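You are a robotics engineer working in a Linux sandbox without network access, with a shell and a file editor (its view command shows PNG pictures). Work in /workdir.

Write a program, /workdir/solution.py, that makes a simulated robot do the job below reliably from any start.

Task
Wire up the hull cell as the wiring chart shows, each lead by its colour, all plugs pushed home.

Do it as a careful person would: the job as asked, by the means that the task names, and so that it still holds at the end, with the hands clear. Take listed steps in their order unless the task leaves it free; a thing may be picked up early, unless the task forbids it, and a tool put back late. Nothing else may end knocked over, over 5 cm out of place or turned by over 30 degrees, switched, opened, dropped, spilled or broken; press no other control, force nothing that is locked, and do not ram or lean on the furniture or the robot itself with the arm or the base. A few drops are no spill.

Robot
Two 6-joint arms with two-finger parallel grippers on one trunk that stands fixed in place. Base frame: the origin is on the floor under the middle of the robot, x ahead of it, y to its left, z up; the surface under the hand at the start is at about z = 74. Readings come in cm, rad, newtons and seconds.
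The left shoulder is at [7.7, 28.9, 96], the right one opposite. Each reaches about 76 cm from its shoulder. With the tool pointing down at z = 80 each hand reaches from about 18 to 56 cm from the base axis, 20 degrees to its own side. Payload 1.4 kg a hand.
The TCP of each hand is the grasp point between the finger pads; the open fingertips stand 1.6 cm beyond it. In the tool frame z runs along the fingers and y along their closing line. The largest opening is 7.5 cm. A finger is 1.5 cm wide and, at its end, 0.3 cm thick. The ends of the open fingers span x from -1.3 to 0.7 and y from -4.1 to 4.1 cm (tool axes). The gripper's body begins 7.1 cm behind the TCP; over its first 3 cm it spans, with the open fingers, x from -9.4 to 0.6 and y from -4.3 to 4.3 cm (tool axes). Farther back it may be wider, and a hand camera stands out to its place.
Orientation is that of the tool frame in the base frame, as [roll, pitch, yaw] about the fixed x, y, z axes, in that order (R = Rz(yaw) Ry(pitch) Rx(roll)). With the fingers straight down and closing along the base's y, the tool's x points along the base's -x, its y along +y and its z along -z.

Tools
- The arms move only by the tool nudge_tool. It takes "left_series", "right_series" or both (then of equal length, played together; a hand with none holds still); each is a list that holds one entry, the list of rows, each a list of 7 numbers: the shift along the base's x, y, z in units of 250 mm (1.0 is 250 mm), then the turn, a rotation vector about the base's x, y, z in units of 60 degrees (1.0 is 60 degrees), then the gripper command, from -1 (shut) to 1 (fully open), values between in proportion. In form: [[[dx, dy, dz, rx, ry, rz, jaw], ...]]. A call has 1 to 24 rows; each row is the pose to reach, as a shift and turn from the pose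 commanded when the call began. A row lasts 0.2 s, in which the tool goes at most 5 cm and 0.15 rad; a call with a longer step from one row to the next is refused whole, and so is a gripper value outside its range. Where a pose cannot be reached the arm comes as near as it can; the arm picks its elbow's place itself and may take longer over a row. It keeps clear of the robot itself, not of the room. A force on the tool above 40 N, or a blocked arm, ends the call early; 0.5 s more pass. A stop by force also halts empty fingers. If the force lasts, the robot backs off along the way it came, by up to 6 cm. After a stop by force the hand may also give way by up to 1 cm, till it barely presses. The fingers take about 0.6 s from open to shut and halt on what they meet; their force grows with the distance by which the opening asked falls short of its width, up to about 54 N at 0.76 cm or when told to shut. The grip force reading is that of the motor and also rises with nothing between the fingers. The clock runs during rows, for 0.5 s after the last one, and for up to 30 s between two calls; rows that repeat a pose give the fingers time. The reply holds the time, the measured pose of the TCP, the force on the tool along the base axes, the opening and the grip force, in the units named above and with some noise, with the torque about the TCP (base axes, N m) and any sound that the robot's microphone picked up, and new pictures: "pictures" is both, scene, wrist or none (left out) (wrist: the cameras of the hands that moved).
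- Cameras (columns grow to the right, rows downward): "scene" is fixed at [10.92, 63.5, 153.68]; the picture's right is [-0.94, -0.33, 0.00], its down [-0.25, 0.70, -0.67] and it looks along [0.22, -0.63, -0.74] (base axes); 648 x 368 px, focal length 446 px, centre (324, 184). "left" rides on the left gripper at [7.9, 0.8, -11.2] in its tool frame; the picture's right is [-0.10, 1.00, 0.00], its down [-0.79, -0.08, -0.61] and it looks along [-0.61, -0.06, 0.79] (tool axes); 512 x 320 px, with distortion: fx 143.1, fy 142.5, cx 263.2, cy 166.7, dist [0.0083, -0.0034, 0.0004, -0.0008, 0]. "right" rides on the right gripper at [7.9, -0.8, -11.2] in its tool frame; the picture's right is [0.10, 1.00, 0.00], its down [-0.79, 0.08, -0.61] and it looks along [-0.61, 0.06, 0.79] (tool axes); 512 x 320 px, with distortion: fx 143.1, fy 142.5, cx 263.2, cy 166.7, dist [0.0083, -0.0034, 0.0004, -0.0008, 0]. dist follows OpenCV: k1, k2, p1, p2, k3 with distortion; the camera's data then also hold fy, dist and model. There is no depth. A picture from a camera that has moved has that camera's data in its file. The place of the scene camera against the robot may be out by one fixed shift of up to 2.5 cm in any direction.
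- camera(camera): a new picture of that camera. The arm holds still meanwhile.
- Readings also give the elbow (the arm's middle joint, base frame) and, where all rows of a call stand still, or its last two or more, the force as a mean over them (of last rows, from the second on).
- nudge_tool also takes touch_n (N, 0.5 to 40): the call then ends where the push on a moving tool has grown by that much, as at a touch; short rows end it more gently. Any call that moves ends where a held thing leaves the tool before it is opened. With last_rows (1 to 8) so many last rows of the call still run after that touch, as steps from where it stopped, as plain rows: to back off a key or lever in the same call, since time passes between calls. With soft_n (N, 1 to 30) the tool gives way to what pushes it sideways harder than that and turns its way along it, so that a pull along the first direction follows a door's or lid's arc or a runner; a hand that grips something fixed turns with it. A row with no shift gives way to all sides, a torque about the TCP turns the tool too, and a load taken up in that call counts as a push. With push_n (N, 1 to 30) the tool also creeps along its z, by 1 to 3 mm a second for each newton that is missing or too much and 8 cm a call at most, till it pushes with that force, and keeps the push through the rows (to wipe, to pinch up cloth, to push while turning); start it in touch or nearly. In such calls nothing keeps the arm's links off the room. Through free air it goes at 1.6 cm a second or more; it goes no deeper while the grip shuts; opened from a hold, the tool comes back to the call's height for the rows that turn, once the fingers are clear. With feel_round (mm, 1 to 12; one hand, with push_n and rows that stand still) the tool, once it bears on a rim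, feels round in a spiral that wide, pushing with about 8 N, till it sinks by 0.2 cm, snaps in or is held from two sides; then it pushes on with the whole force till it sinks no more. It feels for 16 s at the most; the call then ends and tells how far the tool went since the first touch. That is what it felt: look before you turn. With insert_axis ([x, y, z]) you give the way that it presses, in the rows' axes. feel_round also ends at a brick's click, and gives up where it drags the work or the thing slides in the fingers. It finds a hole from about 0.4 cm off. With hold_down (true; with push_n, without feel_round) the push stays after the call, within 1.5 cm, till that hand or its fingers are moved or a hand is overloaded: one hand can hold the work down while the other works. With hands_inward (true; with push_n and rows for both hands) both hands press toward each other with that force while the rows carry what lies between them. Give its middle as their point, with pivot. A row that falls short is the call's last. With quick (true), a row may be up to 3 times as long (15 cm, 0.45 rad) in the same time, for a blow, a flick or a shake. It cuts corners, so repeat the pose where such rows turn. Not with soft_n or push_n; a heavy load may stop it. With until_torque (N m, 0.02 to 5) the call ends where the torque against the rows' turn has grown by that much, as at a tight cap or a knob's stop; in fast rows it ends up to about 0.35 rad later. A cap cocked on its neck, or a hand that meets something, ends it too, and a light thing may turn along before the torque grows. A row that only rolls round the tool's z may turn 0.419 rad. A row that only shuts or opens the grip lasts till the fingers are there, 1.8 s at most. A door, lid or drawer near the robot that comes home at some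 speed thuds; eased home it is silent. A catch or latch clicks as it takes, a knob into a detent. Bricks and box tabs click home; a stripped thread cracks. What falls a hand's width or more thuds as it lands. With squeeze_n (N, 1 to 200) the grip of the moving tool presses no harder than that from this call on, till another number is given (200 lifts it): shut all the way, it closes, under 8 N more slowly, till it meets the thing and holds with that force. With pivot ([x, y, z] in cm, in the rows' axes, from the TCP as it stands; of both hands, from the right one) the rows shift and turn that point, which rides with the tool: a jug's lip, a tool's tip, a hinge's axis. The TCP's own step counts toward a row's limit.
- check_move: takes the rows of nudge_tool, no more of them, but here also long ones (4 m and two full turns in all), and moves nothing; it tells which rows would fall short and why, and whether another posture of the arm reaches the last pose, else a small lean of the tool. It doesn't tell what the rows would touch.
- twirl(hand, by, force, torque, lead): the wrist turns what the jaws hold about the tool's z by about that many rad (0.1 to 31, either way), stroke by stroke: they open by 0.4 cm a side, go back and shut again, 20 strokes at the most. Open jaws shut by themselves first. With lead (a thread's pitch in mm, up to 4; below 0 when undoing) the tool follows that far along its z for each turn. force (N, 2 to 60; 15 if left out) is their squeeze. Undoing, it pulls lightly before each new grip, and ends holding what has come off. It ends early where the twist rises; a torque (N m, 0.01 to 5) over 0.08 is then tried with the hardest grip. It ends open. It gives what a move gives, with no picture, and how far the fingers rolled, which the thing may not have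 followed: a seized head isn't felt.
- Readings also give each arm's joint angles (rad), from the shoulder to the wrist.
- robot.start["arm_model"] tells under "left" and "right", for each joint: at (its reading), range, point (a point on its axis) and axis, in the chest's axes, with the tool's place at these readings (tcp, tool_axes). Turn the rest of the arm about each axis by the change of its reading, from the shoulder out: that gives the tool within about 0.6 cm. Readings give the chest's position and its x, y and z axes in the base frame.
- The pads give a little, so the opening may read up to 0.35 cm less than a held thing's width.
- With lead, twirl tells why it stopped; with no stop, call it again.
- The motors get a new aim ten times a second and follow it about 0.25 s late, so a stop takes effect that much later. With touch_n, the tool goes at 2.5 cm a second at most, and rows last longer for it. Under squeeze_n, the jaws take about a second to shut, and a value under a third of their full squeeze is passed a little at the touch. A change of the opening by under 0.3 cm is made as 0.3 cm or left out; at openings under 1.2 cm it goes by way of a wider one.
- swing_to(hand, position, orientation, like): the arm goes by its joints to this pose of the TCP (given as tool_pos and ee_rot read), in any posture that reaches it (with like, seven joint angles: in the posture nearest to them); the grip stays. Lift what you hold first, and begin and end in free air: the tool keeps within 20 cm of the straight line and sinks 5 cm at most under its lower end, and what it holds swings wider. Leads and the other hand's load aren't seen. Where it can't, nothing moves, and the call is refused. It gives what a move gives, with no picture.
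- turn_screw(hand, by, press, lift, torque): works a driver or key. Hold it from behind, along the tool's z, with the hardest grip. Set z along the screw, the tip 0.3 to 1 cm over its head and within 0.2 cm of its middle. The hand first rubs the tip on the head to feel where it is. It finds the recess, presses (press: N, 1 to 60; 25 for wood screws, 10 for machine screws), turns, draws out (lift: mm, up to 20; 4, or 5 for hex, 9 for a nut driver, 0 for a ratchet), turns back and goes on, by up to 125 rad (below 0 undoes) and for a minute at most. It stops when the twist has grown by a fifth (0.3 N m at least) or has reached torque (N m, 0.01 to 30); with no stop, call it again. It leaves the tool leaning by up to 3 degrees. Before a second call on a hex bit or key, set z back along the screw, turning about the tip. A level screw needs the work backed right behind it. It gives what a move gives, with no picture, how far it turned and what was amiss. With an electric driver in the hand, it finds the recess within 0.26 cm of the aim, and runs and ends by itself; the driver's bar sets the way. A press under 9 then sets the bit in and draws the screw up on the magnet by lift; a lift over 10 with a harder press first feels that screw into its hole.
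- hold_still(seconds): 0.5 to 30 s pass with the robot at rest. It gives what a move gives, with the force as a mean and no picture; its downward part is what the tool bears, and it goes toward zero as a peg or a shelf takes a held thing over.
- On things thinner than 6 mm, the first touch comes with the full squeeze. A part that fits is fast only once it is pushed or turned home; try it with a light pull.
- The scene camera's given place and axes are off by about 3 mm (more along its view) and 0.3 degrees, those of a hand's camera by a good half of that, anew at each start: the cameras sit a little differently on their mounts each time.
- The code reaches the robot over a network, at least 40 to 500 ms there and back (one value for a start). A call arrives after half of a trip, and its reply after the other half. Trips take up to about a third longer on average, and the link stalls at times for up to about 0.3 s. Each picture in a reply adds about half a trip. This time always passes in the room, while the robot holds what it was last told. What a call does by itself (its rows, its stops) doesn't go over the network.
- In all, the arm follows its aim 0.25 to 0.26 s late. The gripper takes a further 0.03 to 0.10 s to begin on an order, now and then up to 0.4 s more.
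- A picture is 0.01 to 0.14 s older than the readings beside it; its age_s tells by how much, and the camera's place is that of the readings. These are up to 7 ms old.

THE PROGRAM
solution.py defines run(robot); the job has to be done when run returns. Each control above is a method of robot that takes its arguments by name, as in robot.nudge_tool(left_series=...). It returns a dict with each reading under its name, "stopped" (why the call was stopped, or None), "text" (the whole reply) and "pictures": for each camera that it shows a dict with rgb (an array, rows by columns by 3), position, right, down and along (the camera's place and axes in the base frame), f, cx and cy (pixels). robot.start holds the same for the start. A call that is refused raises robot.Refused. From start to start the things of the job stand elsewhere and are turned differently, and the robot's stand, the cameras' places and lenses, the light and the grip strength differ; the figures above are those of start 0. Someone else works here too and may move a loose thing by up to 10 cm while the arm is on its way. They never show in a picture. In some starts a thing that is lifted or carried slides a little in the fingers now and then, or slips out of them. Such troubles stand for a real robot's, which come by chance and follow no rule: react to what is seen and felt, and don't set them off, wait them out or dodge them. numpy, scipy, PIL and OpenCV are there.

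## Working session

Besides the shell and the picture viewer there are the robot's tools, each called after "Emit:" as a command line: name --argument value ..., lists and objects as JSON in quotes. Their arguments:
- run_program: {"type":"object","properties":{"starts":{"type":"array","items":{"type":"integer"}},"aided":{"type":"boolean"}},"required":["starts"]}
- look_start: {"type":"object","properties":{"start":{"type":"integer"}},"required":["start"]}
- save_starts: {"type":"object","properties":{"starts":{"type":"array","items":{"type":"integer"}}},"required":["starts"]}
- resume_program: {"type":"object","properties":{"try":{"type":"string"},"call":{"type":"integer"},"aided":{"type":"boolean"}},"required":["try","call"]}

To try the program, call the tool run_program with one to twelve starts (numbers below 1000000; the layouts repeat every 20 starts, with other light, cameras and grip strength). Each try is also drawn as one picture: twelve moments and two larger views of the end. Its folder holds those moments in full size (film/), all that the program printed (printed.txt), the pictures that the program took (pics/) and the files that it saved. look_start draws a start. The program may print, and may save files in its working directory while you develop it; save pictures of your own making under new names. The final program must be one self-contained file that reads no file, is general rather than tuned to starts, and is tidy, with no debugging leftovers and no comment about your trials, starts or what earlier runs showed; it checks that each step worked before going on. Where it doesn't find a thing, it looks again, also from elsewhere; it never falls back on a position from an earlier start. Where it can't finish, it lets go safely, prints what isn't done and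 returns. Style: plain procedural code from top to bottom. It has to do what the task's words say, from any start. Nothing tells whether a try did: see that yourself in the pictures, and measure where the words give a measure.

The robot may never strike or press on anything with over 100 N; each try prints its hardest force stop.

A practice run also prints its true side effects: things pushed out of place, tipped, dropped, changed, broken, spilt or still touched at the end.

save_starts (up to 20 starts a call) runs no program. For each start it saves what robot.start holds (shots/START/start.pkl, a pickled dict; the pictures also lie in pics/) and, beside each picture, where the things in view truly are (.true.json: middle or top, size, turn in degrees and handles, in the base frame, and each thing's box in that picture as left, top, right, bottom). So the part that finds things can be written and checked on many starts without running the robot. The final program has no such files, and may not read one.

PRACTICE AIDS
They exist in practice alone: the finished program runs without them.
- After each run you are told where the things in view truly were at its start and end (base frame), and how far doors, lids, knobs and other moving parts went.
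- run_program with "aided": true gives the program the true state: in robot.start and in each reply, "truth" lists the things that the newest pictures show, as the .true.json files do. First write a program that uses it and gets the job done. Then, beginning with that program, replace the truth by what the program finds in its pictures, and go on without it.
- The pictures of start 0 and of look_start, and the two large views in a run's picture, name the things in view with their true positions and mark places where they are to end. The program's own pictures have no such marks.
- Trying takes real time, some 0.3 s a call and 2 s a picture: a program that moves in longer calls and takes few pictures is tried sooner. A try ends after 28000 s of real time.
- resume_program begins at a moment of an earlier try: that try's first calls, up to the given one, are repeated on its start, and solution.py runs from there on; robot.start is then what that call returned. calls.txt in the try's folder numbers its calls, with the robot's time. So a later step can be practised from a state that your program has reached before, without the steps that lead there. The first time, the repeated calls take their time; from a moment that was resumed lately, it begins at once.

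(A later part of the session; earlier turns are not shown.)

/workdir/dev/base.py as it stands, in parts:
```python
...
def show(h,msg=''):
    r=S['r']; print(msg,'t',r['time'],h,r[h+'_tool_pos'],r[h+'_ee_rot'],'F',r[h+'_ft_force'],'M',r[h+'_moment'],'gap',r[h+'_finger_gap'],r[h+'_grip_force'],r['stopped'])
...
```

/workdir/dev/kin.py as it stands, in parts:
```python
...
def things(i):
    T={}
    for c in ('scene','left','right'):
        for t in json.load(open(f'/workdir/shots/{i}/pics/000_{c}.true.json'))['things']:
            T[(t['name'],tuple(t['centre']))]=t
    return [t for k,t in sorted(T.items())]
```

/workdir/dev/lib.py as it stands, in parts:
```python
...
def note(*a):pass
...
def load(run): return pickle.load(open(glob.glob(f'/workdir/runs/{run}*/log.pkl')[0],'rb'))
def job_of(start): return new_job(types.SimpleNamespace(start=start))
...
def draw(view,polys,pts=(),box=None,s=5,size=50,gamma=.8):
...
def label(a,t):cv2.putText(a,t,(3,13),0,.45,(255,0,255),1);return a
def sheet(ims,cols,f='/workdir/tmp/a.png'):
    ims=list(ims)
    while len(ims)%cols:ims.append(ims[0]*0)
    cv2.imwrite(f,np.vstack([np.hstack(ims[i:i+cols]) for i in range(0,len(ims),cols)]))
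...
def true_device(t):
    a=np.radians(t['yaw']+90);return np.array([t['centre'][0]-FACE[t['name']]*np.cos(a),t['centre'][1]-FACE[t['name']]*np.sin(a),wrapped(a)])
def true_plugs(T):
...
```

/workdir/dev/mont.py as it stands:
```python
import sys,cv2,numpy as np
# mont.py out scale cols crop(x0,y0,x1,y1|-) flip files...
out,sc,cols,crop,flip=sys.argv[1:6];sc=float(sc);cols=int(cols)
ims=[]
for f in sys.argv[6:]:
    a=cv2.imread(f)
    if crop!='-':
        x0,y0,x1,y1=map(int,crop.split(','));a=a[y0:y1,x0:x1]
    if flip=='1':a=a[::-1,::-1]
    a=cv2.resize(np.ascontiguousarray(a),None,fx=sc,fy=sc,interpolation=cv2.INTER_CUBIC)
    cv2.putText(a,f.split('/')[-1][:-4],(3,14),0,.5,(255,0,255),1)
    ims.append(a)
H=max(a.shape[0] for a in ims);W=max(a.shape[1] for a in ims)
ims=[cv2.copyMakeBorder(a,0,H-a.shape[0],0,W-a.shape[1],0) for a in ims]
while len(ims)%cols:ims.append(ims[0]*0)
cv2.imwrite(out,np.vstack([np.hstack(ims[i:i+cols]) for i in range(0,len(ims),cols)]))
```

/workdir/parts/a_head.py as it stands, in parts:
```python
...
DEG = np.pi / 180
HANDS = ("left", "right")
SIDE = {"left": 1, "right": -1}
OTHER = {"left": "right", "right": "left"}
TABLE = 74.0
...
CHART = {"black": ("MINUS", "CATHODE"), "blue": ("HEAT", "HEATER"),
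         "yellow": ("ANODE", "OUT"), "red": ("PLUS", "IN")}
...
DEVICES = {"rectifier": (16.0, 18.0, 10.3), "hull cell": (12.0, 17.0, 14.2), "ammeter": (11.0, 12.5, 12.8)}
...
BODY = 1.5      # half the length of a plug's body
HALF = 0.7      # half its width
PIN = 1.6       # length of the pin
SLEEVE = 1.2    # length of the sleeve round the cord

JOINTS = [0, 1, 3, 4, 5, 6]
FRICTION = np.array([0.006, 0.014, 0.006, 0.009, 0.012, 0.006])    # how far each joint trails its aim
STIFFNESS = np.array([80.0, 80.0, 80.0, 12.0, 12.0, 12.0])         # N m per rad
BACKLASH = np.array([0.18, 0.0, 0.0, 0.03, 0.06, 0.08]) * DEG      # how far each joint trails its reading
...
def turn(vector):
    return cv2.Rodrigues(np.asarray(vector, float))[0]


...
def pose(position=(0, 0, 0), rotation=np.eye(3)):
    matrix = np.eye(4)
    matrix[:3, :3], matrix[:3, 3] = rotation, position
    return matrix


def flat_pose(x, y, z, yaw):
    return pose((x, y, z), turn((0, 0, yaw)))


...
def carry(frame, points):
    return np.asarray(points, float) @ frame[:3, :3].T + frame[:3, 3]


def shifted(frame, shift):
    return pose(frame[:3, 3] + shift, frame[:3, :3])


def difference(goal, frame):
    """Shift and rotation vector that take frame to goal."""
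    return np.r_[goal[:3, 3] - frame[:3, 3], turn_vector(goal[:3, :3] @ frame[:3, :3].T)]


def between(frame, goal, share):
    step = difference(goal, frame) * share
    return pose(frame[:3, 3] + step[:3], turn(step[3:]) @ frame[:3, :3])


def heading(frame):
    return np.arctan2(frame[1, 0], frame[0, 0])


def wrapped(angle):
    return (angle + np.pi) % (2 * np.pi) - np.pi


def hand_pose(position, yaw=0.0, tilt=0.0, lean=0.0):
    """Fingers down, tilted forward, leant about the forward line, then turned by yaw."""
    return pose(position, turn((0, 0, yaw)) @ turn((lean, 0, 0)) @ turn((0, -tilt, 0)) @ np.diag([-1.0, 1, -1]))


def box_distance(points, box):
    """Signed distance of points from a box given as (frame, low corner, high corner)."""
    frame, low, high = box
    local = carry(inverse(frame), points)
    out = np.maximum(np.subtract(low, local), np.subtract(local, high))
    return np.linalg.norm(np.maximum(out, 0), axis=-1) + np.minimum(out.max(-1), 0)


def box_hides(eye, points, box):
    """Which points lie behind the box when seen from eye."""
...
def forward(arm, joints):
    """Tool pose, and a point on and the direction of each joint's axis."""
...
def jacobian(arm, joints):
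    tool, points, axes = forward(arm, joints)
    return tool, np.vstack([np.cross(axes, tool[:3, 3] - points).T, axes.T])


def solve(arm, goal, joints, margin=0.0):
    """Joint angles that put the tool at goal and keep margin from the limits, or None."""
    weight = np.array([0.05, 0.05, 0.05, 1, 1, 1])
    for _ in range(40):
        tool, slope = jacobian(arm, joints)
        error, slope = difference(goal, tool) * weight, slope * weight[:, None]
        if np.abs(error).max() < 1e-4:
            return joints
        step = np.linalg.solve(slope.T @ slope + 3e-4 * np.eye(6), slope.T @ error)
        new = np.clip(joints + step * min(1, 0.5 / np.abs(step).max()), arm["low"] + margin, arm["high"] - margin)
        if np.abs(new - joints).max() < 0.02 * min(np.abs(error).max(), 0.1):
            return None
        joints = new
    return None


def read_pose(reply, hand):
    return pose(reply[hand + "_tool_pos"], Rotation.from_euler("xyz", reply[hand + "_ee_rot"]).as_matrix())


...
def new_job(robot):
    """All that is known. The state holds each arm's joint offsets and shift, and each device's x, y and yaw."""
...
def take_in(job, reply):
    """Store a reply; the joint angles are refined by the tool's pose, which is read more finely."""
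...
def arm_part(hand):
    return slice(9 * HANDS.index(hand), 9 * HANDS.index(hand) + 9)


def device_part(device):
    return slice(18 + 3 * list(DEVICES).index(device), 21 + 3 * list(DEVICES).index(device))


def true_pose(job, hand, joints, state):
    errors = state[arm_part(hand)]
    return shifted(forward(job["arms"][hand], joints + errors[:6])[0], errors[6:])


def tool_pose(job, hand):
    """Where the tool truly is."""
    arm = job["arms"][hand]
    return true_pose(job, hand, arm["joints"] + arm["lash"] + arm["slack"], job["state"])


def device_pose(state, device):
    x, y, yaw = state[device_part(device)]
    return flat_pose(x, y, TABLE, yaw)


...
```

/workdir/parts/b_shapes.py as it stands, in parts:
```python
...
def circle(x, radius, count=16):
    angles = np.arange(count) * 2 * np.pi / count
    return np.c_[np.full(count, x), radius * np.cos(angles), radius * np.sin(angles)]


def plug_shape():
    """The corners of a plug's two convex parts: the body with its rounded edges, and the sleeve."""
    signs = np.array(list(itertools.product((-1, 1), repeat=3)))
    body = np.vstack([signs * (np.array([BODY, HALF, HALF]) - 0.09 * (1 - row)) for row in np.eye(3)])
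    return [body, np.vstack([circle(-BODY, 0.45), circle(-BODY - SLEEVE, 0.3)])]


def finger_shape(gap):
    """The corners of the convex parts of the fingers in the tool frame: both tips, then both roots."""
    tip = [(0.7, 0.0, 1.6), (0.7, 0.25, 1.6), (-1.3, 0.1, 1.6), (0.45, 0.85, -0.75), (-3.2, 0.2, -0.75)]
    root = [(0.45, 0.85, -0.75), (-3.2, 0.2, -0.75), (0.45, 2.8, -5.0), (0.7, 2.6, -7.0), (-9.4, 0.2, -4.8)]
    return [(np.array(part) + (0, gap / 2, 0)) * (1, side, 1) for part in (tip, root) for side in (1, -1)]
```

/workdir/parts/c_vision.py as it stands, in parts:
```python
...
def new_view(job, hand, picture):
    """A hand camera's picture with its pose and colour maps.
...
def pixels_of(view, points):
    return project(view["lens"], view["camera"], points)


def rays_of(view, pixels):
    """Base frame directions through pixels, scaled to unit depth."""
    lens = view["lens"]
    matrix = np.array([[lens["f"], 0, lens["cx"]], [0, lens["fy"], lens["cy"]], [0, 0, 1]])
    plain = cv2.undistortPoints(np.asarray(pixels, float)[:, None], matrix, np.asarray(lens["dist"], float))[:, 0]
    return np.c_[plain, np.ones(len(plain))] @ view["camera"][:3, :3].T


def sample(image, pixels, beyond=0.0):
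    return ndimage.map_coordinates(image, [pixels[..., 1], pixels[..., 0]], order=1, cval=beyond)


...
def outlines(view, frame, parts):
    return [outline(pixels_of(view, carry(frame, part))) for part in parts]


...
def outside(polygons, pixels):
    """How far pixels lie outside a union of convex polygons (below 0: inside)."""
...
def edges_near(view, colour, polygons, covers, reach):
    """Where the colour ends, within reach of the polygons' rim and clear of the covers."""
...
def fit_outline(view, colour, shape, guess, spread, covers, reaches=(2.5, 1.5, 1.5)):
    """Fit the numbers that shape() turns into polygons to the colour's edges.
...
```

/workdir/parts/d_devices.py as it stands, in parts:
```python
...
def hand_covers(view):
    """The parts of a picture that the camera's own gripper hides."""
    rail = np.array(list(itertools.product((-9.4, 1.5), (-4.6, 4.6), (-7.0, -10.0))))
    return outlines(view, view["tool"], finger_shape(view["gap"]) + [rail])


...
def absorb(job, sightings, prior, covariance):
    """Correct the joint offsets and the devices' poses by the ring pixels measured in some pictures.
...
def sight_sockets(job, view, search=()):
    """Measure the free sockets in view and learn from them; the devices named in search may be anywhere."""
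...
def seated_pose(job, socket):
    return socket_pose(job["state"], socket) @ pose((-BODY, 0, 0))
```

```bash
cd /workdir; cat > parts/e_plugs.py <<'EOF'
# ---------------------------------------------------------------- finding the plugs

def device_boxes(job):
    return [(device_pose(job["state"], device), (0, -width / 2, 0), (depth, width / 2, height))
            for device, (depth, width, height) in DEVICES.items() if device in job["found"]]


def table_map(job, view, colour):
    """Points a plug's middle could be at, whether the camera sees them, and how much colour they show."""
    spots = np.stack(np.meshgrid(np.arange(10, 66, 0.25), np.arange(-55, 65, 0.25), TABLE + HALF, indexing="ij"), -1)
    spots, eye = spots[:, :, 0], view["camera"][:3, 3]
    free = np.full(view["bright"].shape, 1, np.float32)
    for polygon in hand_covers(view):
        cv2.fillConvexPoly(free, polygon.round().astype(np.int32), 0)
    pixels = pixels_of(view, spots)
    distance = np.linalg.norm(spots - eye, axis=-1)
    seen = (sample(cv2.erode(free, np.ones((7, 7))), pixels) > 0.9) & (distance < 50)
    seen &= (spots - eye) @ view["camera"][:3, 2] > 0.35 * distance
    for box in device_boxes(job) + [SLAB]:
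        seen &= ~box_hides(eye, spots, box)
    return spots, seen, sample(view["tone"][colour], pixels)


def match_plug(view, colour, spot, yaws, covers):
    """The score and pose of the plug lying near spot that best matches the picture."""
    scale = view["lens"]["f"] / ((spot - view["camera"][:3, 3]) @ view["camera"][:3, 2])
    shifts = np.array(list(itertools.product(np.arange(-0.6, 0.61, 0.2), repeat=2))) * scale
    body = np.array(list(itertools.product((-1.2, -0.4, 0.4, 1.2), (-0.45, 0.45), (-0.45, 0.45))))
    neck = np.array([(-BODY - 0.4, 0, 0), (-BODY - 0.8, 0, 0), (-BODY - SLEEVE, 0, 0)])
    tone, best = view["tone"][colour], (-1, None, None)
    for yaw in yaws:
        frame = flat_pose(*spot, yaw)
        points, normals = rim(outlines(view, frame, plug_shape()))
        around = (points + normals * max(0.3 * scale, 1.5))[::len(points) // 30 + 1]
        around = around[outside(covers, around) > 2]
        if len(around) > 8:
            inside, sleeve = (sample(tone, pixels_of(view, carry(frame, part)) + shifts[:, None]).mean(1)
                              for part in (body, neck))
            score = 0.8 * inside + 0.2 * sleeve - sample(tone, around + shifts[:, None]).mean(1)
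            best = max(best, (score.max(), yaw, shifts[score.argmax()]), key=lambda entry: entry[0])
    if best[1] is None:
        return -1, None
    ray = rays_of(view, [pixels_of(view, spot) + best[2]])[0]
    eye = view["camera"][:3, 3]
    return best[0], flat_pose(*(eye + ray * (spot[2] - eye[2]) / ray[2]), best[1])


def fit_plug(view, colour, frame, spread, covers):
    """Refine a plug's pose; spread is the doubt in its shifts and turns, about its own axes."""
    def moved(numbers):
        return frame @ pose(numbers[:3], turn(numbers[3:]))

    fit = fit_outline(view, colour, lambda numbers: outlines(view, moved(numbers), plug_shape()),
                      np.zeros(6), spread, covers)
    if fit is None:
        return None
    points = rim(outlines(view, moved(fit[0]), plug_shape()))[0]
    return {"colour": colour, "pose": moved(fit[0]), "doubt": np.sqrt(np.diag(fit[1])),
            "share": fit[2] / max((outside(covers, points) > 2.5).sum(), 12)}


def has_cord(view, colour, frame):
    """Whether the colour goes on behind the sleeve and stops before the pin."""
    angles = np.linspace(-1.2, 1.2, 25)
    fan = np.c_[np.cos(angles), np.sin(angles), np.full(25, -0.15)]
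    behind = [sample(view["tone"][colour], pixels_of(view, carry(frame, fan * (-radius, radius, radius)
                                                                 - (BODY + SLEEVE, 0, 0))), 0.5).max()
              for radius in (1.0, 2.0, 3.0)]
    return np.mean(behind)


def plugs_in(job, view, colour, near=None):
    """The plugs of a colour that lie on the table in this picture, or only those close to near."""
    spots, seen, tone = table_map(job, view, colour)
    heap = cv2.GaussianBlur(tone, (0, 0), 2.4)
    peak = heap - cv2.GaussianBlur(tone, (0, 0), 8)
    seen &= (heap > 0.55) & (peak > 0.25) & (peak >= ndimage.maximum_filter(peak, 13))
    if near is not None:
        seen &= np.linalg.norm(spots - near, axis=-1) < 4
    covers, plugs = hand_covers(view), []
    for spot in spots[seen][np.argsort(-peak[seen])][:8]:
        score, frame = match_plug(view, colour, spot, np.arange(0, 360, 15) * DEG, covers)
        plug = fit_plug(view, colour, frame, (0.6, 0.6, 0.15, 0.03, 0.04, 0.2), covers) if score > 0.55 else None
        note("plug", colour, spot, score, plug and plug["share"], plug and has_cord(view, colour, plug["pose"]), plug)
        if plug and plug["share"] > 0.5 and has_cord(view, colour, plug["pose"]) > 0.3:
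            plugs.append(plug)
    return plugs


EOF
python - <<'EOF'
s=open('/workdir/parts/a_head.py').read()
s=s.replace('''
JOINTS = ''','''SLAB = (np.eye(4), (-20, -44, 79), (16.3, 44, 86))    # the robot's own deck, which overhangs the table

JOINTS = ''')
open('/workdir/parts/a_head.py','w').write(s)
EOF
cat > dev/t10.py <<'EOF'
import lib,time
from lib import *
rows=[];FIT=[]
for st in (0,1,4,7):
    L=load(f'004_start{st}');job=job_of(L[0][1]);T={t['name']:t for t in things(st)};TP=true_plugs(things(st))
    for rep in (0,1):
      k=0
      for t,r in L[1:]:
        take_in(job,r)
        if not r.get('pictures'):continue
        k+=1
        if rep==0 and (k-1)%19 not in (0,2,4,6,7):continue
        if rep==1 and (k-1)%19 not in (0,2,5,8,9,10,11,13,14,16,17,18):continue
        h=t;v=new_view(job,h,r['pictures'][h]);sight_sockets(job,v,DEVICES if rep==0 else ())
        if rep==0:continue
        # gauge: map estimated frame to truth
        A=np.array([job['state'][device_part(d)][:2] for d in DEVICES]);B=np.array([true_device(T[d])[:2] for d in DEVICES])
        a,b=A-A.mean(0),B-B.mean(0);th=np.arctan2(np.cross(np.c_[a,[0]*3],np.c_[b,[0]*3])[:,2].sum(),(a*b).sum());G=flat_pose(*B.mean(0),0,th)@flat_pose(*-A.mean(0),0,0)
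        for c in CHART:
            N=[];lib.note=lambda *a:N.append(a);t0=time.time();plugs_in(job,v,c);dt=time.time()-t0
            for n in N:
                X=carry(G,n[6]['pose'][:3,3] if n[6] else n[2]);tp=min([p for p in TP if p[0]==c],key=lambda p:np.linalg.norm(p[1]-X))
                ok=np.linalg.norm(tp[1]-X)<2.5
                e=np.r_[(X-tp[1])@tp[2],(X-tp[1])@np.cross([0,0,1],tp[2]),X[2]-74.7,wrapped(heading(n[6]['pose'])+th-np.arctan2(tp[2][1],tp[2][0]))/DEG] if n[6] else np.zeros(4)
                rows.append((st,k,c,ok,n[3],n[4] or 0,n[5] or 0,np.linalg.norm(X-v['camera'][:3,3]),e,X,dt))
                if ok and n[6]:FIT.append((v,c,n[6]))
pickle.dump((rows,[f for f in FIT if np.linalg.norm(f[2]['pose'][:3,3]-f[0]['camera'][:3,3])<19]),open('../tmp/rows.pkl','wb'))
good=[r for r in rows if r[3]];bad=[r for r in rows if not r[3]]
print(len(good),len(bad),'time',np.mean([r[-1] for r in rows]))
for c in CHART:
    g=[r for r in good if r[2]==c];print(c,len(g),'score',np.percentile([r[4] for r in g],(2,10,50)),'share',np.percentile([r[5] for r in g],(2,10,50)),'cord',np.percentile([r[6] for r in g],(2,10,50)))
acc=lambda r:r[5]>.5 and r[6]>.3
for lo,hi in ((0,20),(20,30),(30,40),(40,55)):
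    E=np.array([r[8] for r in good if acc(r) and lo<r[7]<hi]);print(lo,len(E),'of',len([r for r in good if lo<r[7]<hi]),np.median(E,0),np.percentile(np.abs(E),90,axis=0),'flips',(np.abs(E[:,3])>40).sum())
print('false accepted')
for r in bad:
    if acc(r):print(r[:3],np.array(r[4:8]),r[9])
EOF
cd dev; time python t10.py
```

```text
373 380 time 0.21573873851720396
black 107 score [0.66 0.81 0.89] share [0.4  0.68 0.92] cord [0.04 0.4  0.89]
blue 118 score [0.66 0.79 0.89] share [0.24 0.59 0.73] cord [0.   0.13 0.57]
yellow 93 score [0.72 0.77 0.9 ] share [0.46 0.65 0.87] cord [0.   0.08 0.71]
red 55 score [0.63 0.81 0.88] share [0.13 0.61 0.83] cord [0.   0.08 0.91]
0 3 of 6 [ 0.36  0.27 -0.18  1.86] [0.47 0.37 0.24 3.92] flips 0
20 79 of 96 [ 0.06  0.1  -0.12  0.53] [0.75 0.45 0.2  3.46] flips 0
30 133 of 155 [ 0.14  0.01 -0.05  0.38] [0.69 0.37 0.12 4.15] flips 6
40 72 of 116 [ 0.33 -0.01 -0.05  0.73] [0.59 0.25 0.11 3.86] flips 4
false accepted
(0, 1, 'black') [ 0.75  0.73  0.85 39.46] [50.31 10.19 74.75]
(0, 3, 'black') [ 0.57  0.62  0.82 37.67] [49.91 -7.55 74.68]
(0, 10, 'black') [ 0.59  0.58  0.92 48.28] [56.1  11.36 74.69]
(0, 17, 'black') [ 0.65  0.56  0.9  44.29] [49.56 10.82 74.7 ]
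(0, 18, 'black') [ 0.7   0.55  0.3  39.  ] [47.5  46.85 74.73]
(0, 20, 'black') [ 0.61  0.53  0.74 39.74] [49.45 -7.47 74.68]
(0, 25, 'black') [ 0.67  0.67  0.42 40.18] [48.94 12.48 74.74]
(0, 25, 'black') [ 0.57  0.51  0.82 32.01] [50.1  -7.45 74.74]
(0, 28, 'black') [ 0.74  0.55  1.   44.22] [48.86 12.33 74.7 ]
(0, 34, 'black') [ 0.84  0.75  0.5  48.76] [41.18 46.76 74.7 ]
(1, 1, 'red') [ 0.7   0.51  0.99 46.09] [51.3  47.18 74.68]
(1, 18, 'black') [ 0.57  0.52  1.   43.16] [57.88 54.52 74.75]
(1, 22, 'black') [ 0.75  0.53  0.64 44.74] [50.24 41.49 74.67]
(1, 22, 'black') [ 0.71  0.51  0.83 49.21] [57.5  41.82 74.7 ]
(1, 22, 'black') [ 0.87  0.54  0.82 46.68] [44.38 47.54 74.71]
(1, 34, 'black') [ 0.87  0.61  0.95 48.18] [50.91 42.36 74.75]
(4, 18, 'black') [ 0.66  0.56  0.88 38.39] [57.69 45.65 74.69]
(4, 22, 'black') [ 0.79  0.62  0.87 50.04] [57.32 46.89 74.68]
(4, 22, 'black') [ 0.86  0.59  0.83 47.85] [44.18 52.55 74.72]
(4, 25, 'black') [ 0.62  0.56  0.33 30.95] [58.74 -8.37 74.81]
(4, 34, 'black') [ 0.85  0.76  0.93 46.55] [43.64 46.87 74.73]
(7, 6, 'black') [ 0.85  0.52  0.33 39.27] [50.83 46.27 74.75]
(7, 34, 'black') [ 0.91  0.88  1.   50.69] [50.88 47.51 74.7 ]
(7, 34, 'black') [ 0.98  0.67  0.99 48.98] [43.66 47.17 74.65]
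real	1m9.620s
user	1m7.024s
sys	0m2.588s
```

```bash
cd /workdir/dev; cat > t11.py <<'EOF'
from lib import *
rows,FIT=pickle.load(open('../tmp/rows.pkl','rb'));print(len(FIT))
ims=[]
for v,c,p in FIT[:12]:
    P=outlines(v,p['pose'],plug_shape());pin=outlines(v,p['pose'],[np.vstack([circle(BODY,.2),circle(BODY+PIN,.2)])])
    ims.append(label(draw(v,P+pin,edges_near(v,c,P,hand_covers(v),1.5),size=40,s=6),'%s %.2f'%(c,p['share'])))
sheet(ims,3)
EOF
python t11.py
```

```text
5
```

View /workdir/tmp/a.png

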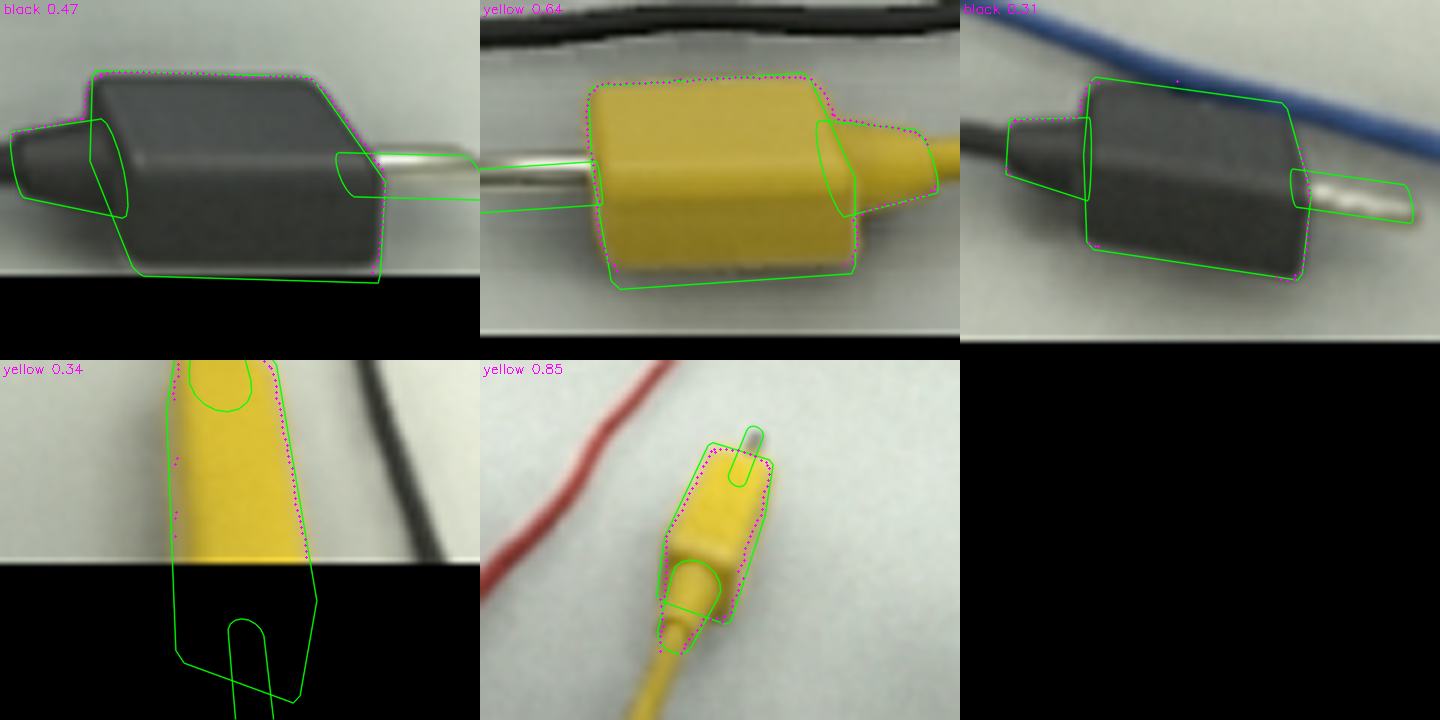

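```bash
cd /workdir; python - <<'EOF'
import pickle,numpy as np
np.set_printoptions(precision=3,suppress=True)
s=pickle.load(open('shots/0/start.pkl','rb'));print([k for k in s]);m=s['arm_model']['left']
for k in m:print(k,np.array(m[k]).tolist())
print(s['arm_model']['right']['range'],s['arm_model']['right']['axis'])
import glob
for i in range(0,20,3):
    s=pickle.load(open(f'shots/{i}/start.pkl','rb'));print(s['chest position'],s['chest axes'][0],s['left_tool_pos'],s['right_tool_pos'])
EOF
python dev/mont.py tmp/a.png 1.2 2 - 0 shots/2/pics/000_scene.png shots/17/pics/000_scene.png shots/3/pics/000_scene.png shots/10/pics/000_scene.png
```

```text
['stopped', 'text', 'time', 'left_tool_pos', 'left_ee_rot', 'left_ft_force', 'left_moment', 'left_finger_gap', 'left_grip_force', 'left_joint angles', 'left_elbow', 'right_tool_pos', 'right_ee_rot', 'right_ft_force', 'right_moment', 'right_finger_gap', 'right_grip_force', 'right_joint angles', 'right_elbow', 'chest position', 'chest axes', 'pictures', 'arm_model']
at [0.55257, 0.29217, 0.0, 1.4371, 1.40551, 1.56102, 0.54768]
range [[-2.58309, 3.01942], [-1.53589, 2.05949], [0.0, 0.0], [0.03491, 3.05433], [-1.53589, 1.53589], [0.03491, 3.10669], [-2.05949, 2.05949]]
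point [[6.0, 30.0, -4.09], [7.7, 28.95, 0.0], [7.7, 28.95, 0.0], [14.17, 24.96, 25.28], [35.57, 11.76, 27.34], [38.98, 9.67, 19.97], [35.62, 11.7, 16.41]]
axis [[0.0, 0.0, -1.0], [0.5248, 0.8512, 0.0], [0.0, 0.0, 0.0], [0.5248, 0.8512, 0.0], [0.5248, 0.8512, 0.0], [0.8512, -0.5248, 0.0068], [-0.0007, 0.0119, 0.9999]]
slides [False, False, False, False, False, False, False]
tcp [31.23, 11.56, 3.31]
tool_axes [[-1.0, 0.0048, -0.0007], [0.0048, 0.9999, -0.0119], [0.0007, -0.0119, -0.9999]]
[[-2.58309, 3.01942], [-1.53589, 2.05949], [0.0, 0.0], [0.03491, 3.05433], [-1.53589, 1.53589], [0.03491, 3.10669], [-2.05949, 2.05949]] [[0.0, 0.0, 1.0], [-0.5303, 0.8478, 0.0], [0.0, 0.0, 0.0], [-0.5303, 0.8478, 0.0], [-0.5303, 0.8478, 0.0], [-0.8478, -0.5303, -0.0061], [-0.0001, 0.0116, -0.9999]]
[-0.01, -0.0, 95.98] [1.0, 0.0, 0.0] [31.25, 11.57, 99.31] [31.41, -11.16, 99.25]
[0.01, 0.02, 95.99] [1.0, -0.0004, 0.0] [32.34, 22.45, 99.24] [27.17, -2.31, 99.2]
[-0.02, -0.01, 96.0] [1.0, -0.0004, 0.0] [26.61, 6.72, 99.31] [30.54, -24.93, 99.26]
[0.0, -0.0, 96.0] [1.0, -0.0004, 0.0] [26.6, 6.28, 99.29] [28.88, -16.61, 99.2]
[-0.01, 0.02, 95.99] [1.0, -0.0004, 0.0] [26.16, 7.6, 99.3] [28.82, -16.87, 99.23]
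[0.01, -0.0, 95.98] [1.0, -0.0004, 0.0] [26.81, 6.11, 99.37] [28.12, -18.03, 101.7]
[-0.02, -0.01, 95.99] [1.0, -0.0004, 0.0] [25.89, 8.54, 99.21] [29.29, -15.86, 99.26]
```

View /workdir/tmp/a.png

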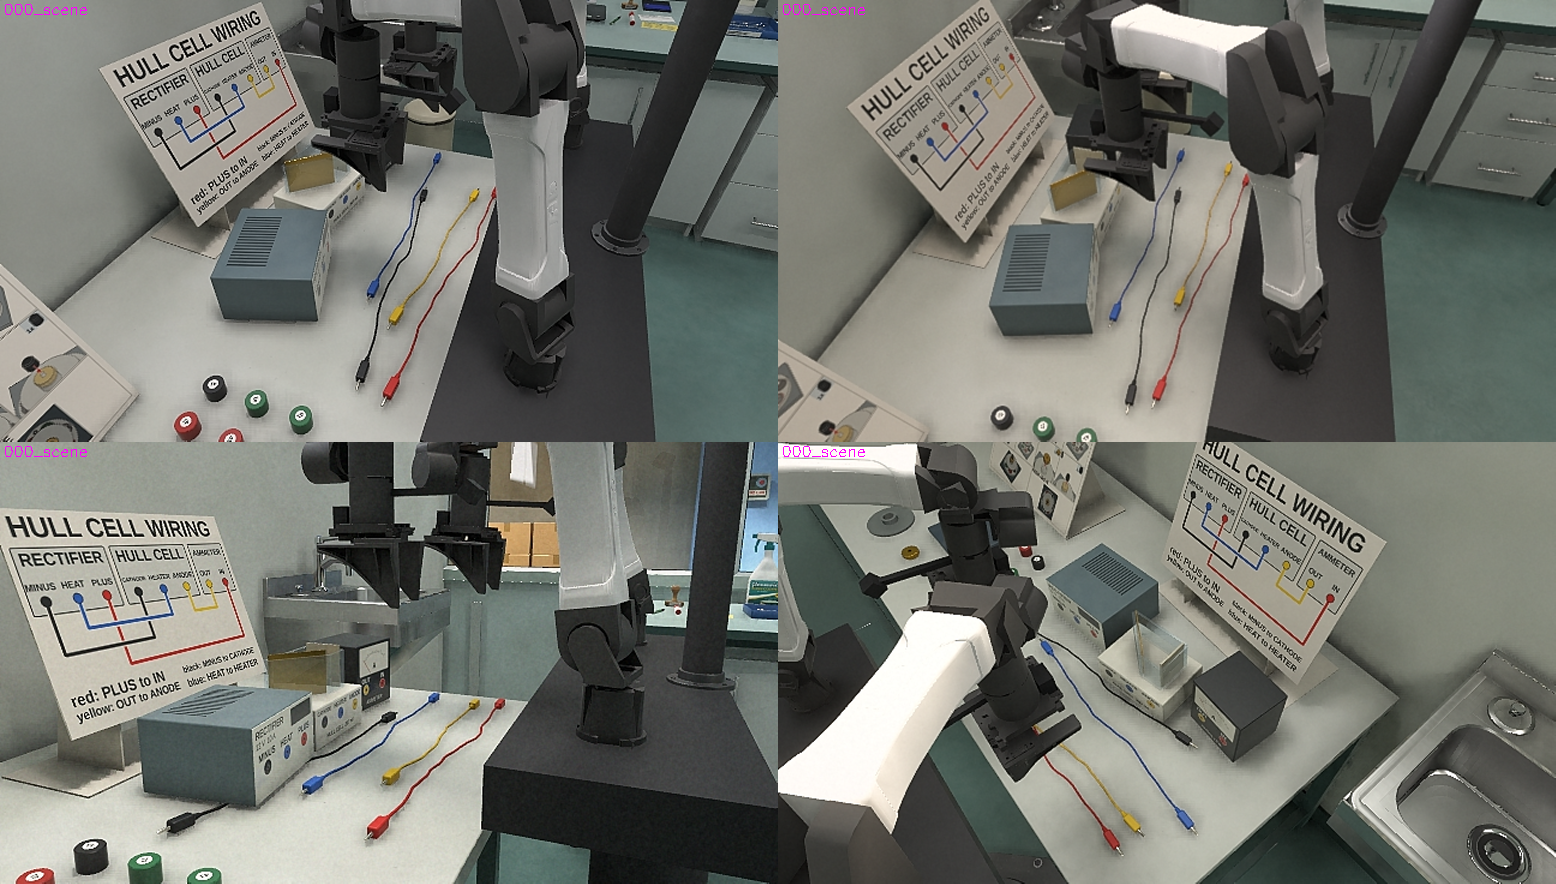

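```bash
cd /workdir; python - <<'EOF'
s=open('parts/a_head.py').read()
a=s.index('def solve');b=s.index('def read_pose')
s=s[:a]+'''def solve(arm, goal, joints):
    """Joint angles that put the tool at goal, starting the search from joints; or None."""
    weight = np.array([0.05, 0.05, 0.05, 1, 1, 1])
    for _ in range(25):
        tool, slope = jacobian(arm, joints)
        error, slope = difference(goal, tool) * weight, slope * weight[:, None]
        if np.abs(error).max() < 1e-4:
            return joints
        step = np.linalg.solve(slope.T @ slope + 3e-4 * np.eye(6), slope.T @ error)
        new = np.clip(joints + step * min(1, 0.7 / np.abs(step).max()), arm["low"] - 0.1, arm["high"] + 0.1)
        if np.abs(new - joints).max() < 0.05 * min(np.abs(error).max(), 0.1):
            return None
        joints = new
    return None


'''+s[b:]
open('parts/a_head.py','w').write(s)
EOF
cat > parts/f_motion.py <<'EOF'
# ---------------------------------------------------------------- moving

class Trouble(Exception):
    """A step didn't work."""


def joints_for(job, hand, goal, near=None, margin=0.04):
    """The readings at which the tool truly is at goal, or None if it is out of reach."""
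    arm, errors = job["arms"][hand], job["state"][arm_part(hand)]
    offsets = errors[:6] + arm["slack"]
    if near is None:
        away = goal[:3, 3] - 15 * goal[:3, 2] - arm["points"][0]
        near = np.array([-SIDE[hand] * np.arctan2(away[1], away[0]), 0.6, 1.2, 0.6, np.pi / 2, 0]) - offsets
    joints = solve(arm, shifted(goal, -errors[6:]), near + offsets)
    if joints is None or (joints - offsets < arm["low"] + margin).any() or (joints - offsets > arm["high"] - margin).any():
        return None
    return joints - offsets


def pose_at(job, hand, joints):
    return true_pose(job, hand, joints + job["arms"][hand]["slack"], job["state"])


def hand_points(gap):
    """Points all over the fingers, the gripper's body, the wrist and the camera, in the tool frame."""
    shares = np.linspace(0, 1, 6)[:, None]
    fingers = [a + shares * (b - a) for part in finger_shape(gap) for a, b in itertools.combinations(part, 2)]
    body = list(itertools.product(np.linspace(-9.4, 0.6, 5), np.linspace(-4.6, 4.6, 5), (-7.1, -10.1)))
    wrist = [circle(z, 3.8, 8)[:, ::-1] - (4.4, 0, 0) for z in (-13, -17, -21)]
    camera = list(itertools.product((4.5, 7.2, 9.9), (-2, 0, 2), (-10.3, -13.3)))
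    return np.vstack(fingers + [body, camera] + wrist)


def obstacles(job, hand):
    """Boxes that a hand has to keep out of."""
    plugs = [(seated_pose(job, socket), (-BODY - SLEEVE - 1, -HALF, -HALF), (BODY, HALF, HALF))
             for socket in job["plugged"]]
    other = (tool_pose(job, OTHER[hand]), (-10, -5, -24), (10, 5, 2))
    return device_boxes(job) + plugs + [SLAB, other]


def clearance(tool, points, boxes):
    return min(box_distance(carry(tool, points), box).min() for box in boxes)


def line_to(job, hand, start, goal, joints, margin=0.02):
    """Joint angles along a straight line of the tool, or None."""
    step = difference(goal, start)
    count = int(max(np.linalg.norm(step[:3]) / 2, np.linalg.norm(step[3:]) / 0.1)) + 1
    path = []
    for share in np.arange(1, count + 1) / count:
        joints = joints_for(job, hand, between(start, goal, share), joints, margin)
        if joints is None:
            return None
        path.append(joints)
    return path


def sweep_to(job, hand, start, goal):
    """Joint angles along a straight line of the joints."""
    count = int(np.abs(goal - start).sum() / 0.08) + 1
    return list(start + (goal - start) * (np.arange(1, count + 1) / count)[:, None])


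def route(job, hand, goal):
    """A short path to goal that keeps clear of everything known and doesn't stretch the held lead."""
    arm, start = job["arms"][hand], tool_pose(job, hand)
    end = joints_for(job, hand, goal, margin=0.02)
    if end is None:
        return None
    points, boxes, held = hand_points(arm["gap"]), obstacles(job, hand), arm["held"]
    if held:
        points = np.vstack([points, carry(held["grip"], [(x, 0, -HALF) for x in (-BODY, BODY, BODY + PIN)])])
    ends = [(frame[:3, 3], clearance(frame, points, boxes), carry(frame, points)[:, 2].min() - TABLE)
            for frame in (start, goal)]

    def is_clear(path):
        for joints in path or []:
            tool = pose_at(job, hand, joints)
            gain = [0.15 * np.linalg.norm(tool[:3, 3] - place) - 0.2 for place, _, _ in ends]
            if clearance(tool, points, boxes) < min(2.0, ends[0][1] + gain[0], ends[1][1] + gain[1]):
                return False
            if carry(tool, points)[:, 2].min() - TABLE < min(3.0, ends[0][2] + gain[0], ends[1][2] + gain[1]):
                return False
            if held and held["anchor"] is not None:
                if np.linalg.norm(tool[:3, 3] - held["anchor"]) > max(held["range"], *(
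                        np.linalg.norm(place - held["anchor"]) + 1 for place, _, _ in ends)):
                    return False
        return path is not None

    path = line_to(job, hand, start, goal, arm["joints"])
    if is_clear(path):
        return path
    for height, inward in itertools.product((0, 84, 88, 93, 99, 105), (0, 0.5, 1)):
        ways = [shifted(frame, (inward * (30 - frame[0, 3]), 0, max(height - frame[2, 3], 0))) for frame in (start, goal)]
        rise = line_to(job, hand, start, ways[0], arm["joints"], 0)
        fall = line_to(job, hand, goal, ways[1], end, 0)
        if is_clear(rise) and is_clear(fall):
            for across in (line_to(job, hand, *ways, rise[-1]), sweep_to(job, hand, rise[-1], fall[-1])):
                if is_clear(across):
                    return rise + across + fall[::-1] + [end]
    return None


def nudge(job, hand, steps, **options):
    """Send rows given as shifts and rotation vectors from the pose now commanded."""
    jaw = job["arms"][hand]["opening"] / 3.75 - 1
    rows = [[*map(float, step[:3] / 25), *map(float, step[3:] / (60 * DEG)), float(np.clip(jaw, -1, 1))] for step in steps]
    take_in(job, job["robot"].nudge_tool(**{hand + "_series": [rows]}, **options))
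    return job["reply"]["stopped"]


def follow(job, hand, path, **options):
    """Run along joint angles; each joint is aimed past its goal by what friction and play will take."""
    arm = job["arms"][hand]
    aims, joints, ahead, lash = [arm["joints"] + arm["ahead"]], arm["joints"] + arm["lash"], arm["ahead"], arm["lash"]
    for goal in path:
        moves = np.abs(goal - joints) > 0.001
        way = np.sign(goal - joints)
        ahead, lash = np.where(moves, way * FRICTION, ahead), np.where(moves, -way * BACKLASH, lash)
        joints = np.where(moves, goal, joints)
        aims.append(joints - lash + ahead)
    frames, rows = [forward(arm, aims[0])[0]], [aims[0]]
    for last, aim in zip(aims, aims[1:] + aims[-1:]):
        step = difference(forward(arm, aim)[0], frames[-1])
        count = int(max(np.linalg.norm(step[:3]) / 4.5, np.linalg.norm(step[3:]) / 0.135)) + 1
        rows += [last + (aim - last) * k / count for k in range(1, count + 1)]
        frames += [forward(arm, row)[0] for row in rows[-count:]]
    for first in range(0, len(rows) - 1, 24):
        last, before = min(first + 24, len(rows) - 1), arm["joints"]
        stopped = nudge(job, hand, [difference(frame, frames[first]) for frame in frames[first + 1:last + 1]], **options)
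        if stopped:
            arm["ahead"] = np.zeros(6)
            return stopped
        moved = arm["joints"] - before
        arm["ahead"] = np.clip(arm["ahead"] + rows[last] - rows[first] - moved, -FRICTION, FRICTION)
    arm["ahead"] = np.where(np.abs(path[-1] - ([before] + path)[-2]) > 0.01, ahead, arm["ahead"])
    return None


def settle(job, hand, goal, tolerance, **options):
    """Go straight to a nearby goal, and correct till the tool is within tolerance of it."""
    for attempt in range(6):
        error = difference(goal, tool_pose(job, hand))
        note("settle", hand, attempt, error[:3], error[3:] / DEG)
        if np.linalg.norm(error[:3]) < tolerance and np.linalg.norm(error[3:]) < max(0.1 * tolerance, 0.025):
            break
        path = line_to(job, hand, tool_pose(job, hand), goal, job["arms"][hand]["joints"], 0)
        if path is None:
            raise Trouble("a pose is out of reach")
        if follow(job, hand, path, **options):
            raise Trouble("the arm met something")


def travel(job, hand, goal, tolerance=1.5):
    path = route(job, hand, goal)
    if path is None:
        raise Trouble("there is no clear way")
    if follow(job, hand, path):
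        raise Trouble("the arm met something")
    settle(job, hand, goal, tolerance)


def set_fingers(job, hand, opening):
    job["arms"][hand]["opening"] = opening
    nudge(job, hand, [np.zeros(6)] * 3)


def look(job, hand, search=()):
    """Take a picture with a hand's camera, and learn from the sockets that it shows."""
    view = new_view(job, hand, job["robot"].camera(camera=hand)["pictures"][hand])
    view["sighting"] = sight_sockets(job, view, search)
    return view


EOF
cat > parts/g_survey.py <<'EOF'
# ---------------------------------------------------------------- getting to know the bench

def park(job, hand):
    travel(job, hand, hand_pose((27, 44 * SIDE[hand], 101), -20 * DEG * SIDE[hand]), 3)


def take_turn(job, hand):
    """Clear the bench for one hand."""
    if SIDE[OTHER[hand]] * tool_pose(job, OTHER[hand])[1, 3] < 40:
        park(job, OTHER[hand])


def survey(job):
    """Find the devices, and by the sight of their sockets from many postures how the arms truly stand."""
    prior, covariance, sightings = job["state"].copy(), job["covariance"], []
    for hand in HANDS:
        side = SIDE[hand]
        take_turn(job, hand)
        for x, y, z, yaw, tilt in ((30, 12, 94, 0, 45), (32, -10, 94, -10, 40), (32, 0, 96, -30, 25),
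                                   (34, 16, 94, 25, 35), (35, 14, 85, -25, 45), (35, -6, 85, 0, 45),
                                   (32, -14, 88, -55, 40)):
            try:
                travel(job, hand, hand_pose((x, y * side, z), yaw * side * DEG, tilt * DEG))
            except Trouble as trouble:
                note("survey", trouble)
                continue
            sightings.append(look(job, hand, DEVICES)["sighting"])
    if len(job["found"]) < len(DEVICES):
        raise Trouble("a device is not to be seen")
    absorb(job, sightings, np.r_[prior[:18], job["state"][18:]], covariance)


EOF
cat > dev/dbg.py <<'EOF'
# ---------------------------------------------------------------- debugging
import pickle, time, traceback, sys
np.set_printoptions(precision=2, suppress=True, linewidth=220)
LOG = {"f": None, "n": 0, "replies": [], "job": None, "marks": []}
def note(*a):
    if LOG["f"] is None: LOG["f"] = open("notes.txt", "w")
    print("[%d]" % LOG["n"], *[("%.2f" % x if isinstance(x, (float, np.floating)) else x) for x in a], file=LOG["f"], flush=True)
def say(*a):
    note(*a); print("[%d]" % LOG["n"], *[("%.2f" % x if isinstance(x, (float, np.floating)) else x) for x in a])
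def mark(job, name):
    import copy
    LOG["marks"].append((LOG["n"], name, copy.deepcopy({k: v for k, v in job.items() if k not in ("robot",)})))
    note("mark", name)
class Spy:
    def __init__(self, robot): self.r = robot; self.start = robot.start; self.Refused = robot.Refused; LOG["replies"].append(("start", {}, dict(robot.start)))
    def __getattr__(self, name):
        def call(**kw):
            r = getattr(self.r, name)(**kw); LOG["n"] += 1
            LOG["replies"].append((name, kw, dict(r)))
            if name == "nudge_tool":
                h = "left" if "left_series" in kw else "right"
                note("   ", h[0], len(kw[h + "_series"][0]), {k: v for k, v in kw.items() if "series" not in k} or "", "t", r["time"], r[h + "_tool_pos"], "F", r[h + "_ft_force"], "M", r[h + "_moment"], "gap", r[h + "_finger_gap"], r[h + "_grip_force"], r["stopped"] or "")
            return r
        return call
def dump():
    pickle.dump(LOG["replies"], open("log.pkl", "wb")); pickle.dump(LOG["marks"], open("marks.pkl", "wb"))
EOF
cat > dev/x1.py <<'EOF'
def run(robot):
    job = new_job(Spy(robot))
    try:
        try: say(len(open("/workdir/dev/dbg.py").read()))
        except Exception as e: say("noread", e)
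        survey(job); mark(job, "surveyed")
        say(job["state"][:18] / np.tile([DEG] * 6 + [1] * 3, 2), job["state"][18:])
        r = job["robot"].check_move(right_series=[[[-0.5, 0, -0.2, 0, 0, 0, 1], [-1.0, 0, -0.2, 0, 0, 0, 1]]]); say({k: v for k, v in r.items() if k != "truth"})
    except Exception: say(traceback.format_exc())
    finally: dump()
EOF
cat > mk.sh <<'EOF'
#!/bin/bash
cd /workdir; cat parts/[a-y]_*.py dev/dbg.py dev/$1.py > solution.py; python -m py_compile solution.py
EOF
chmod +x mk.sh; ./mk.sh x1
```

```text
(no output)
```

Emit:
run_program --starts '[1]' --aided true

```text
start 1: the program ran to its end; ended at 57 s after 32 calls; force stops 0; side effects: none; picture: runs/008_start1/film.png
truly, at the start (base frame, cm): red lead middle [36.9, 5.2, 74.4]; red plug middle [39.9, 32.6, 74.7], turned 93.0 degrees; red plug middle [31.5, -21.9, 74.7], turned 44.0 degrees; yellow lead middle [35.9, -3.8, 74.3]; yellow plug middle [33.2, 15.7, 74.7], turned 152.0 degrees; yellow plug middle [36.3, -23.4, 74.7], turned 79.0 degrees; black lead middle [38.9, -0.6, 74.4]; black plug middle [34.7, 22.5, 74.7], turned 102.0 degrees; black plug middle [40.5, -24.3, 74.7], turned 93.0 degrees; blue lead middle [45.7, 1.5, 74.3]; blue plug middle [46.0, 25.2, 74.7], turned 94.0 degrees; blue plug middle [45.6, -22.2, 74.7], turned 92.0 degrees; ammeter middle [59.3, -23.9, 80.4], turned -111.0 degrees; rectifier middle [61.2, 17.7, 79.1], turned -84.0 degrees; green specimen middle [43.5, 41.0, 75.2], turned 58.0 degrees; hull cell middle [61.0, -3.6, 81.1], turned -88.0 degrees
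truly, at the end (base frame, cm): red lead middle [36.9, 5.2, 74.4]; red plug middle [39.9, 32.6, 74.7], turned 93.0 degrees; red plug middle [31.5, -21.9, 74.7], turned 44.0 degrees; yellow lead middle [35.9, -3.8, 74.3]; yellow plug middle [33.2, 15.7, 74.7], turned 152.0 degrees; yellow plug middle [36.3, -23.4, 74.7], turned 79.0 degrees; black lead middle [38.9, -0.6, 74.4]; black plug middle [34.7, 22.5, 74.7], turned 102.0 degrees; black plug middle [40.5, -24.3, 74.7], turned 93.0 degrees; blue lead middle [45.7, 1.5, 74.3]; blue plug middle [46.0, 25.2, 74.7], turned 94.0 degrees; blue plug middle [45.6, -22.2, 74.7], turned 92.0 degrees; thread guard middle [35.0, 56.5, 75.0], turned 180.0 degrees; black specimen middle [43.5, 47.0, 75.2], turned -90.0 degrees; green specimen middle [43.5, 41.0, 75.2], turned 58.0 degrees; rectifier middle [61.2, 17.7, 79.1], turned -84.0 degrees
[0] 1619
[31] [-0.71  0.54 -0.54  2.05  1.04 -2.75  0.97 -0.01  0.17  0.31  0.63  0.09 -4.44 -0.76  2.32 -0.97  0.01  0.73] [ 53.59  17.47   0.11  55.46  -3.18   0.05  54.67 -21.31  -0.34]
[32] {'stopped': None, 'text': "right hand would fall short: row 1, 2 (row 1: the arm would meet the robot's body; short by 2.9 cm and 0.0 rad; no clear posture reaches the last pose from here)", 'right hand would fall short': "row 1, 2 (row 1: the arm would meet the robot's body; short by 2.9 cm and 0.0 rad; no clear posture reaches the last pose from here)", 'pictures': {}}
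```

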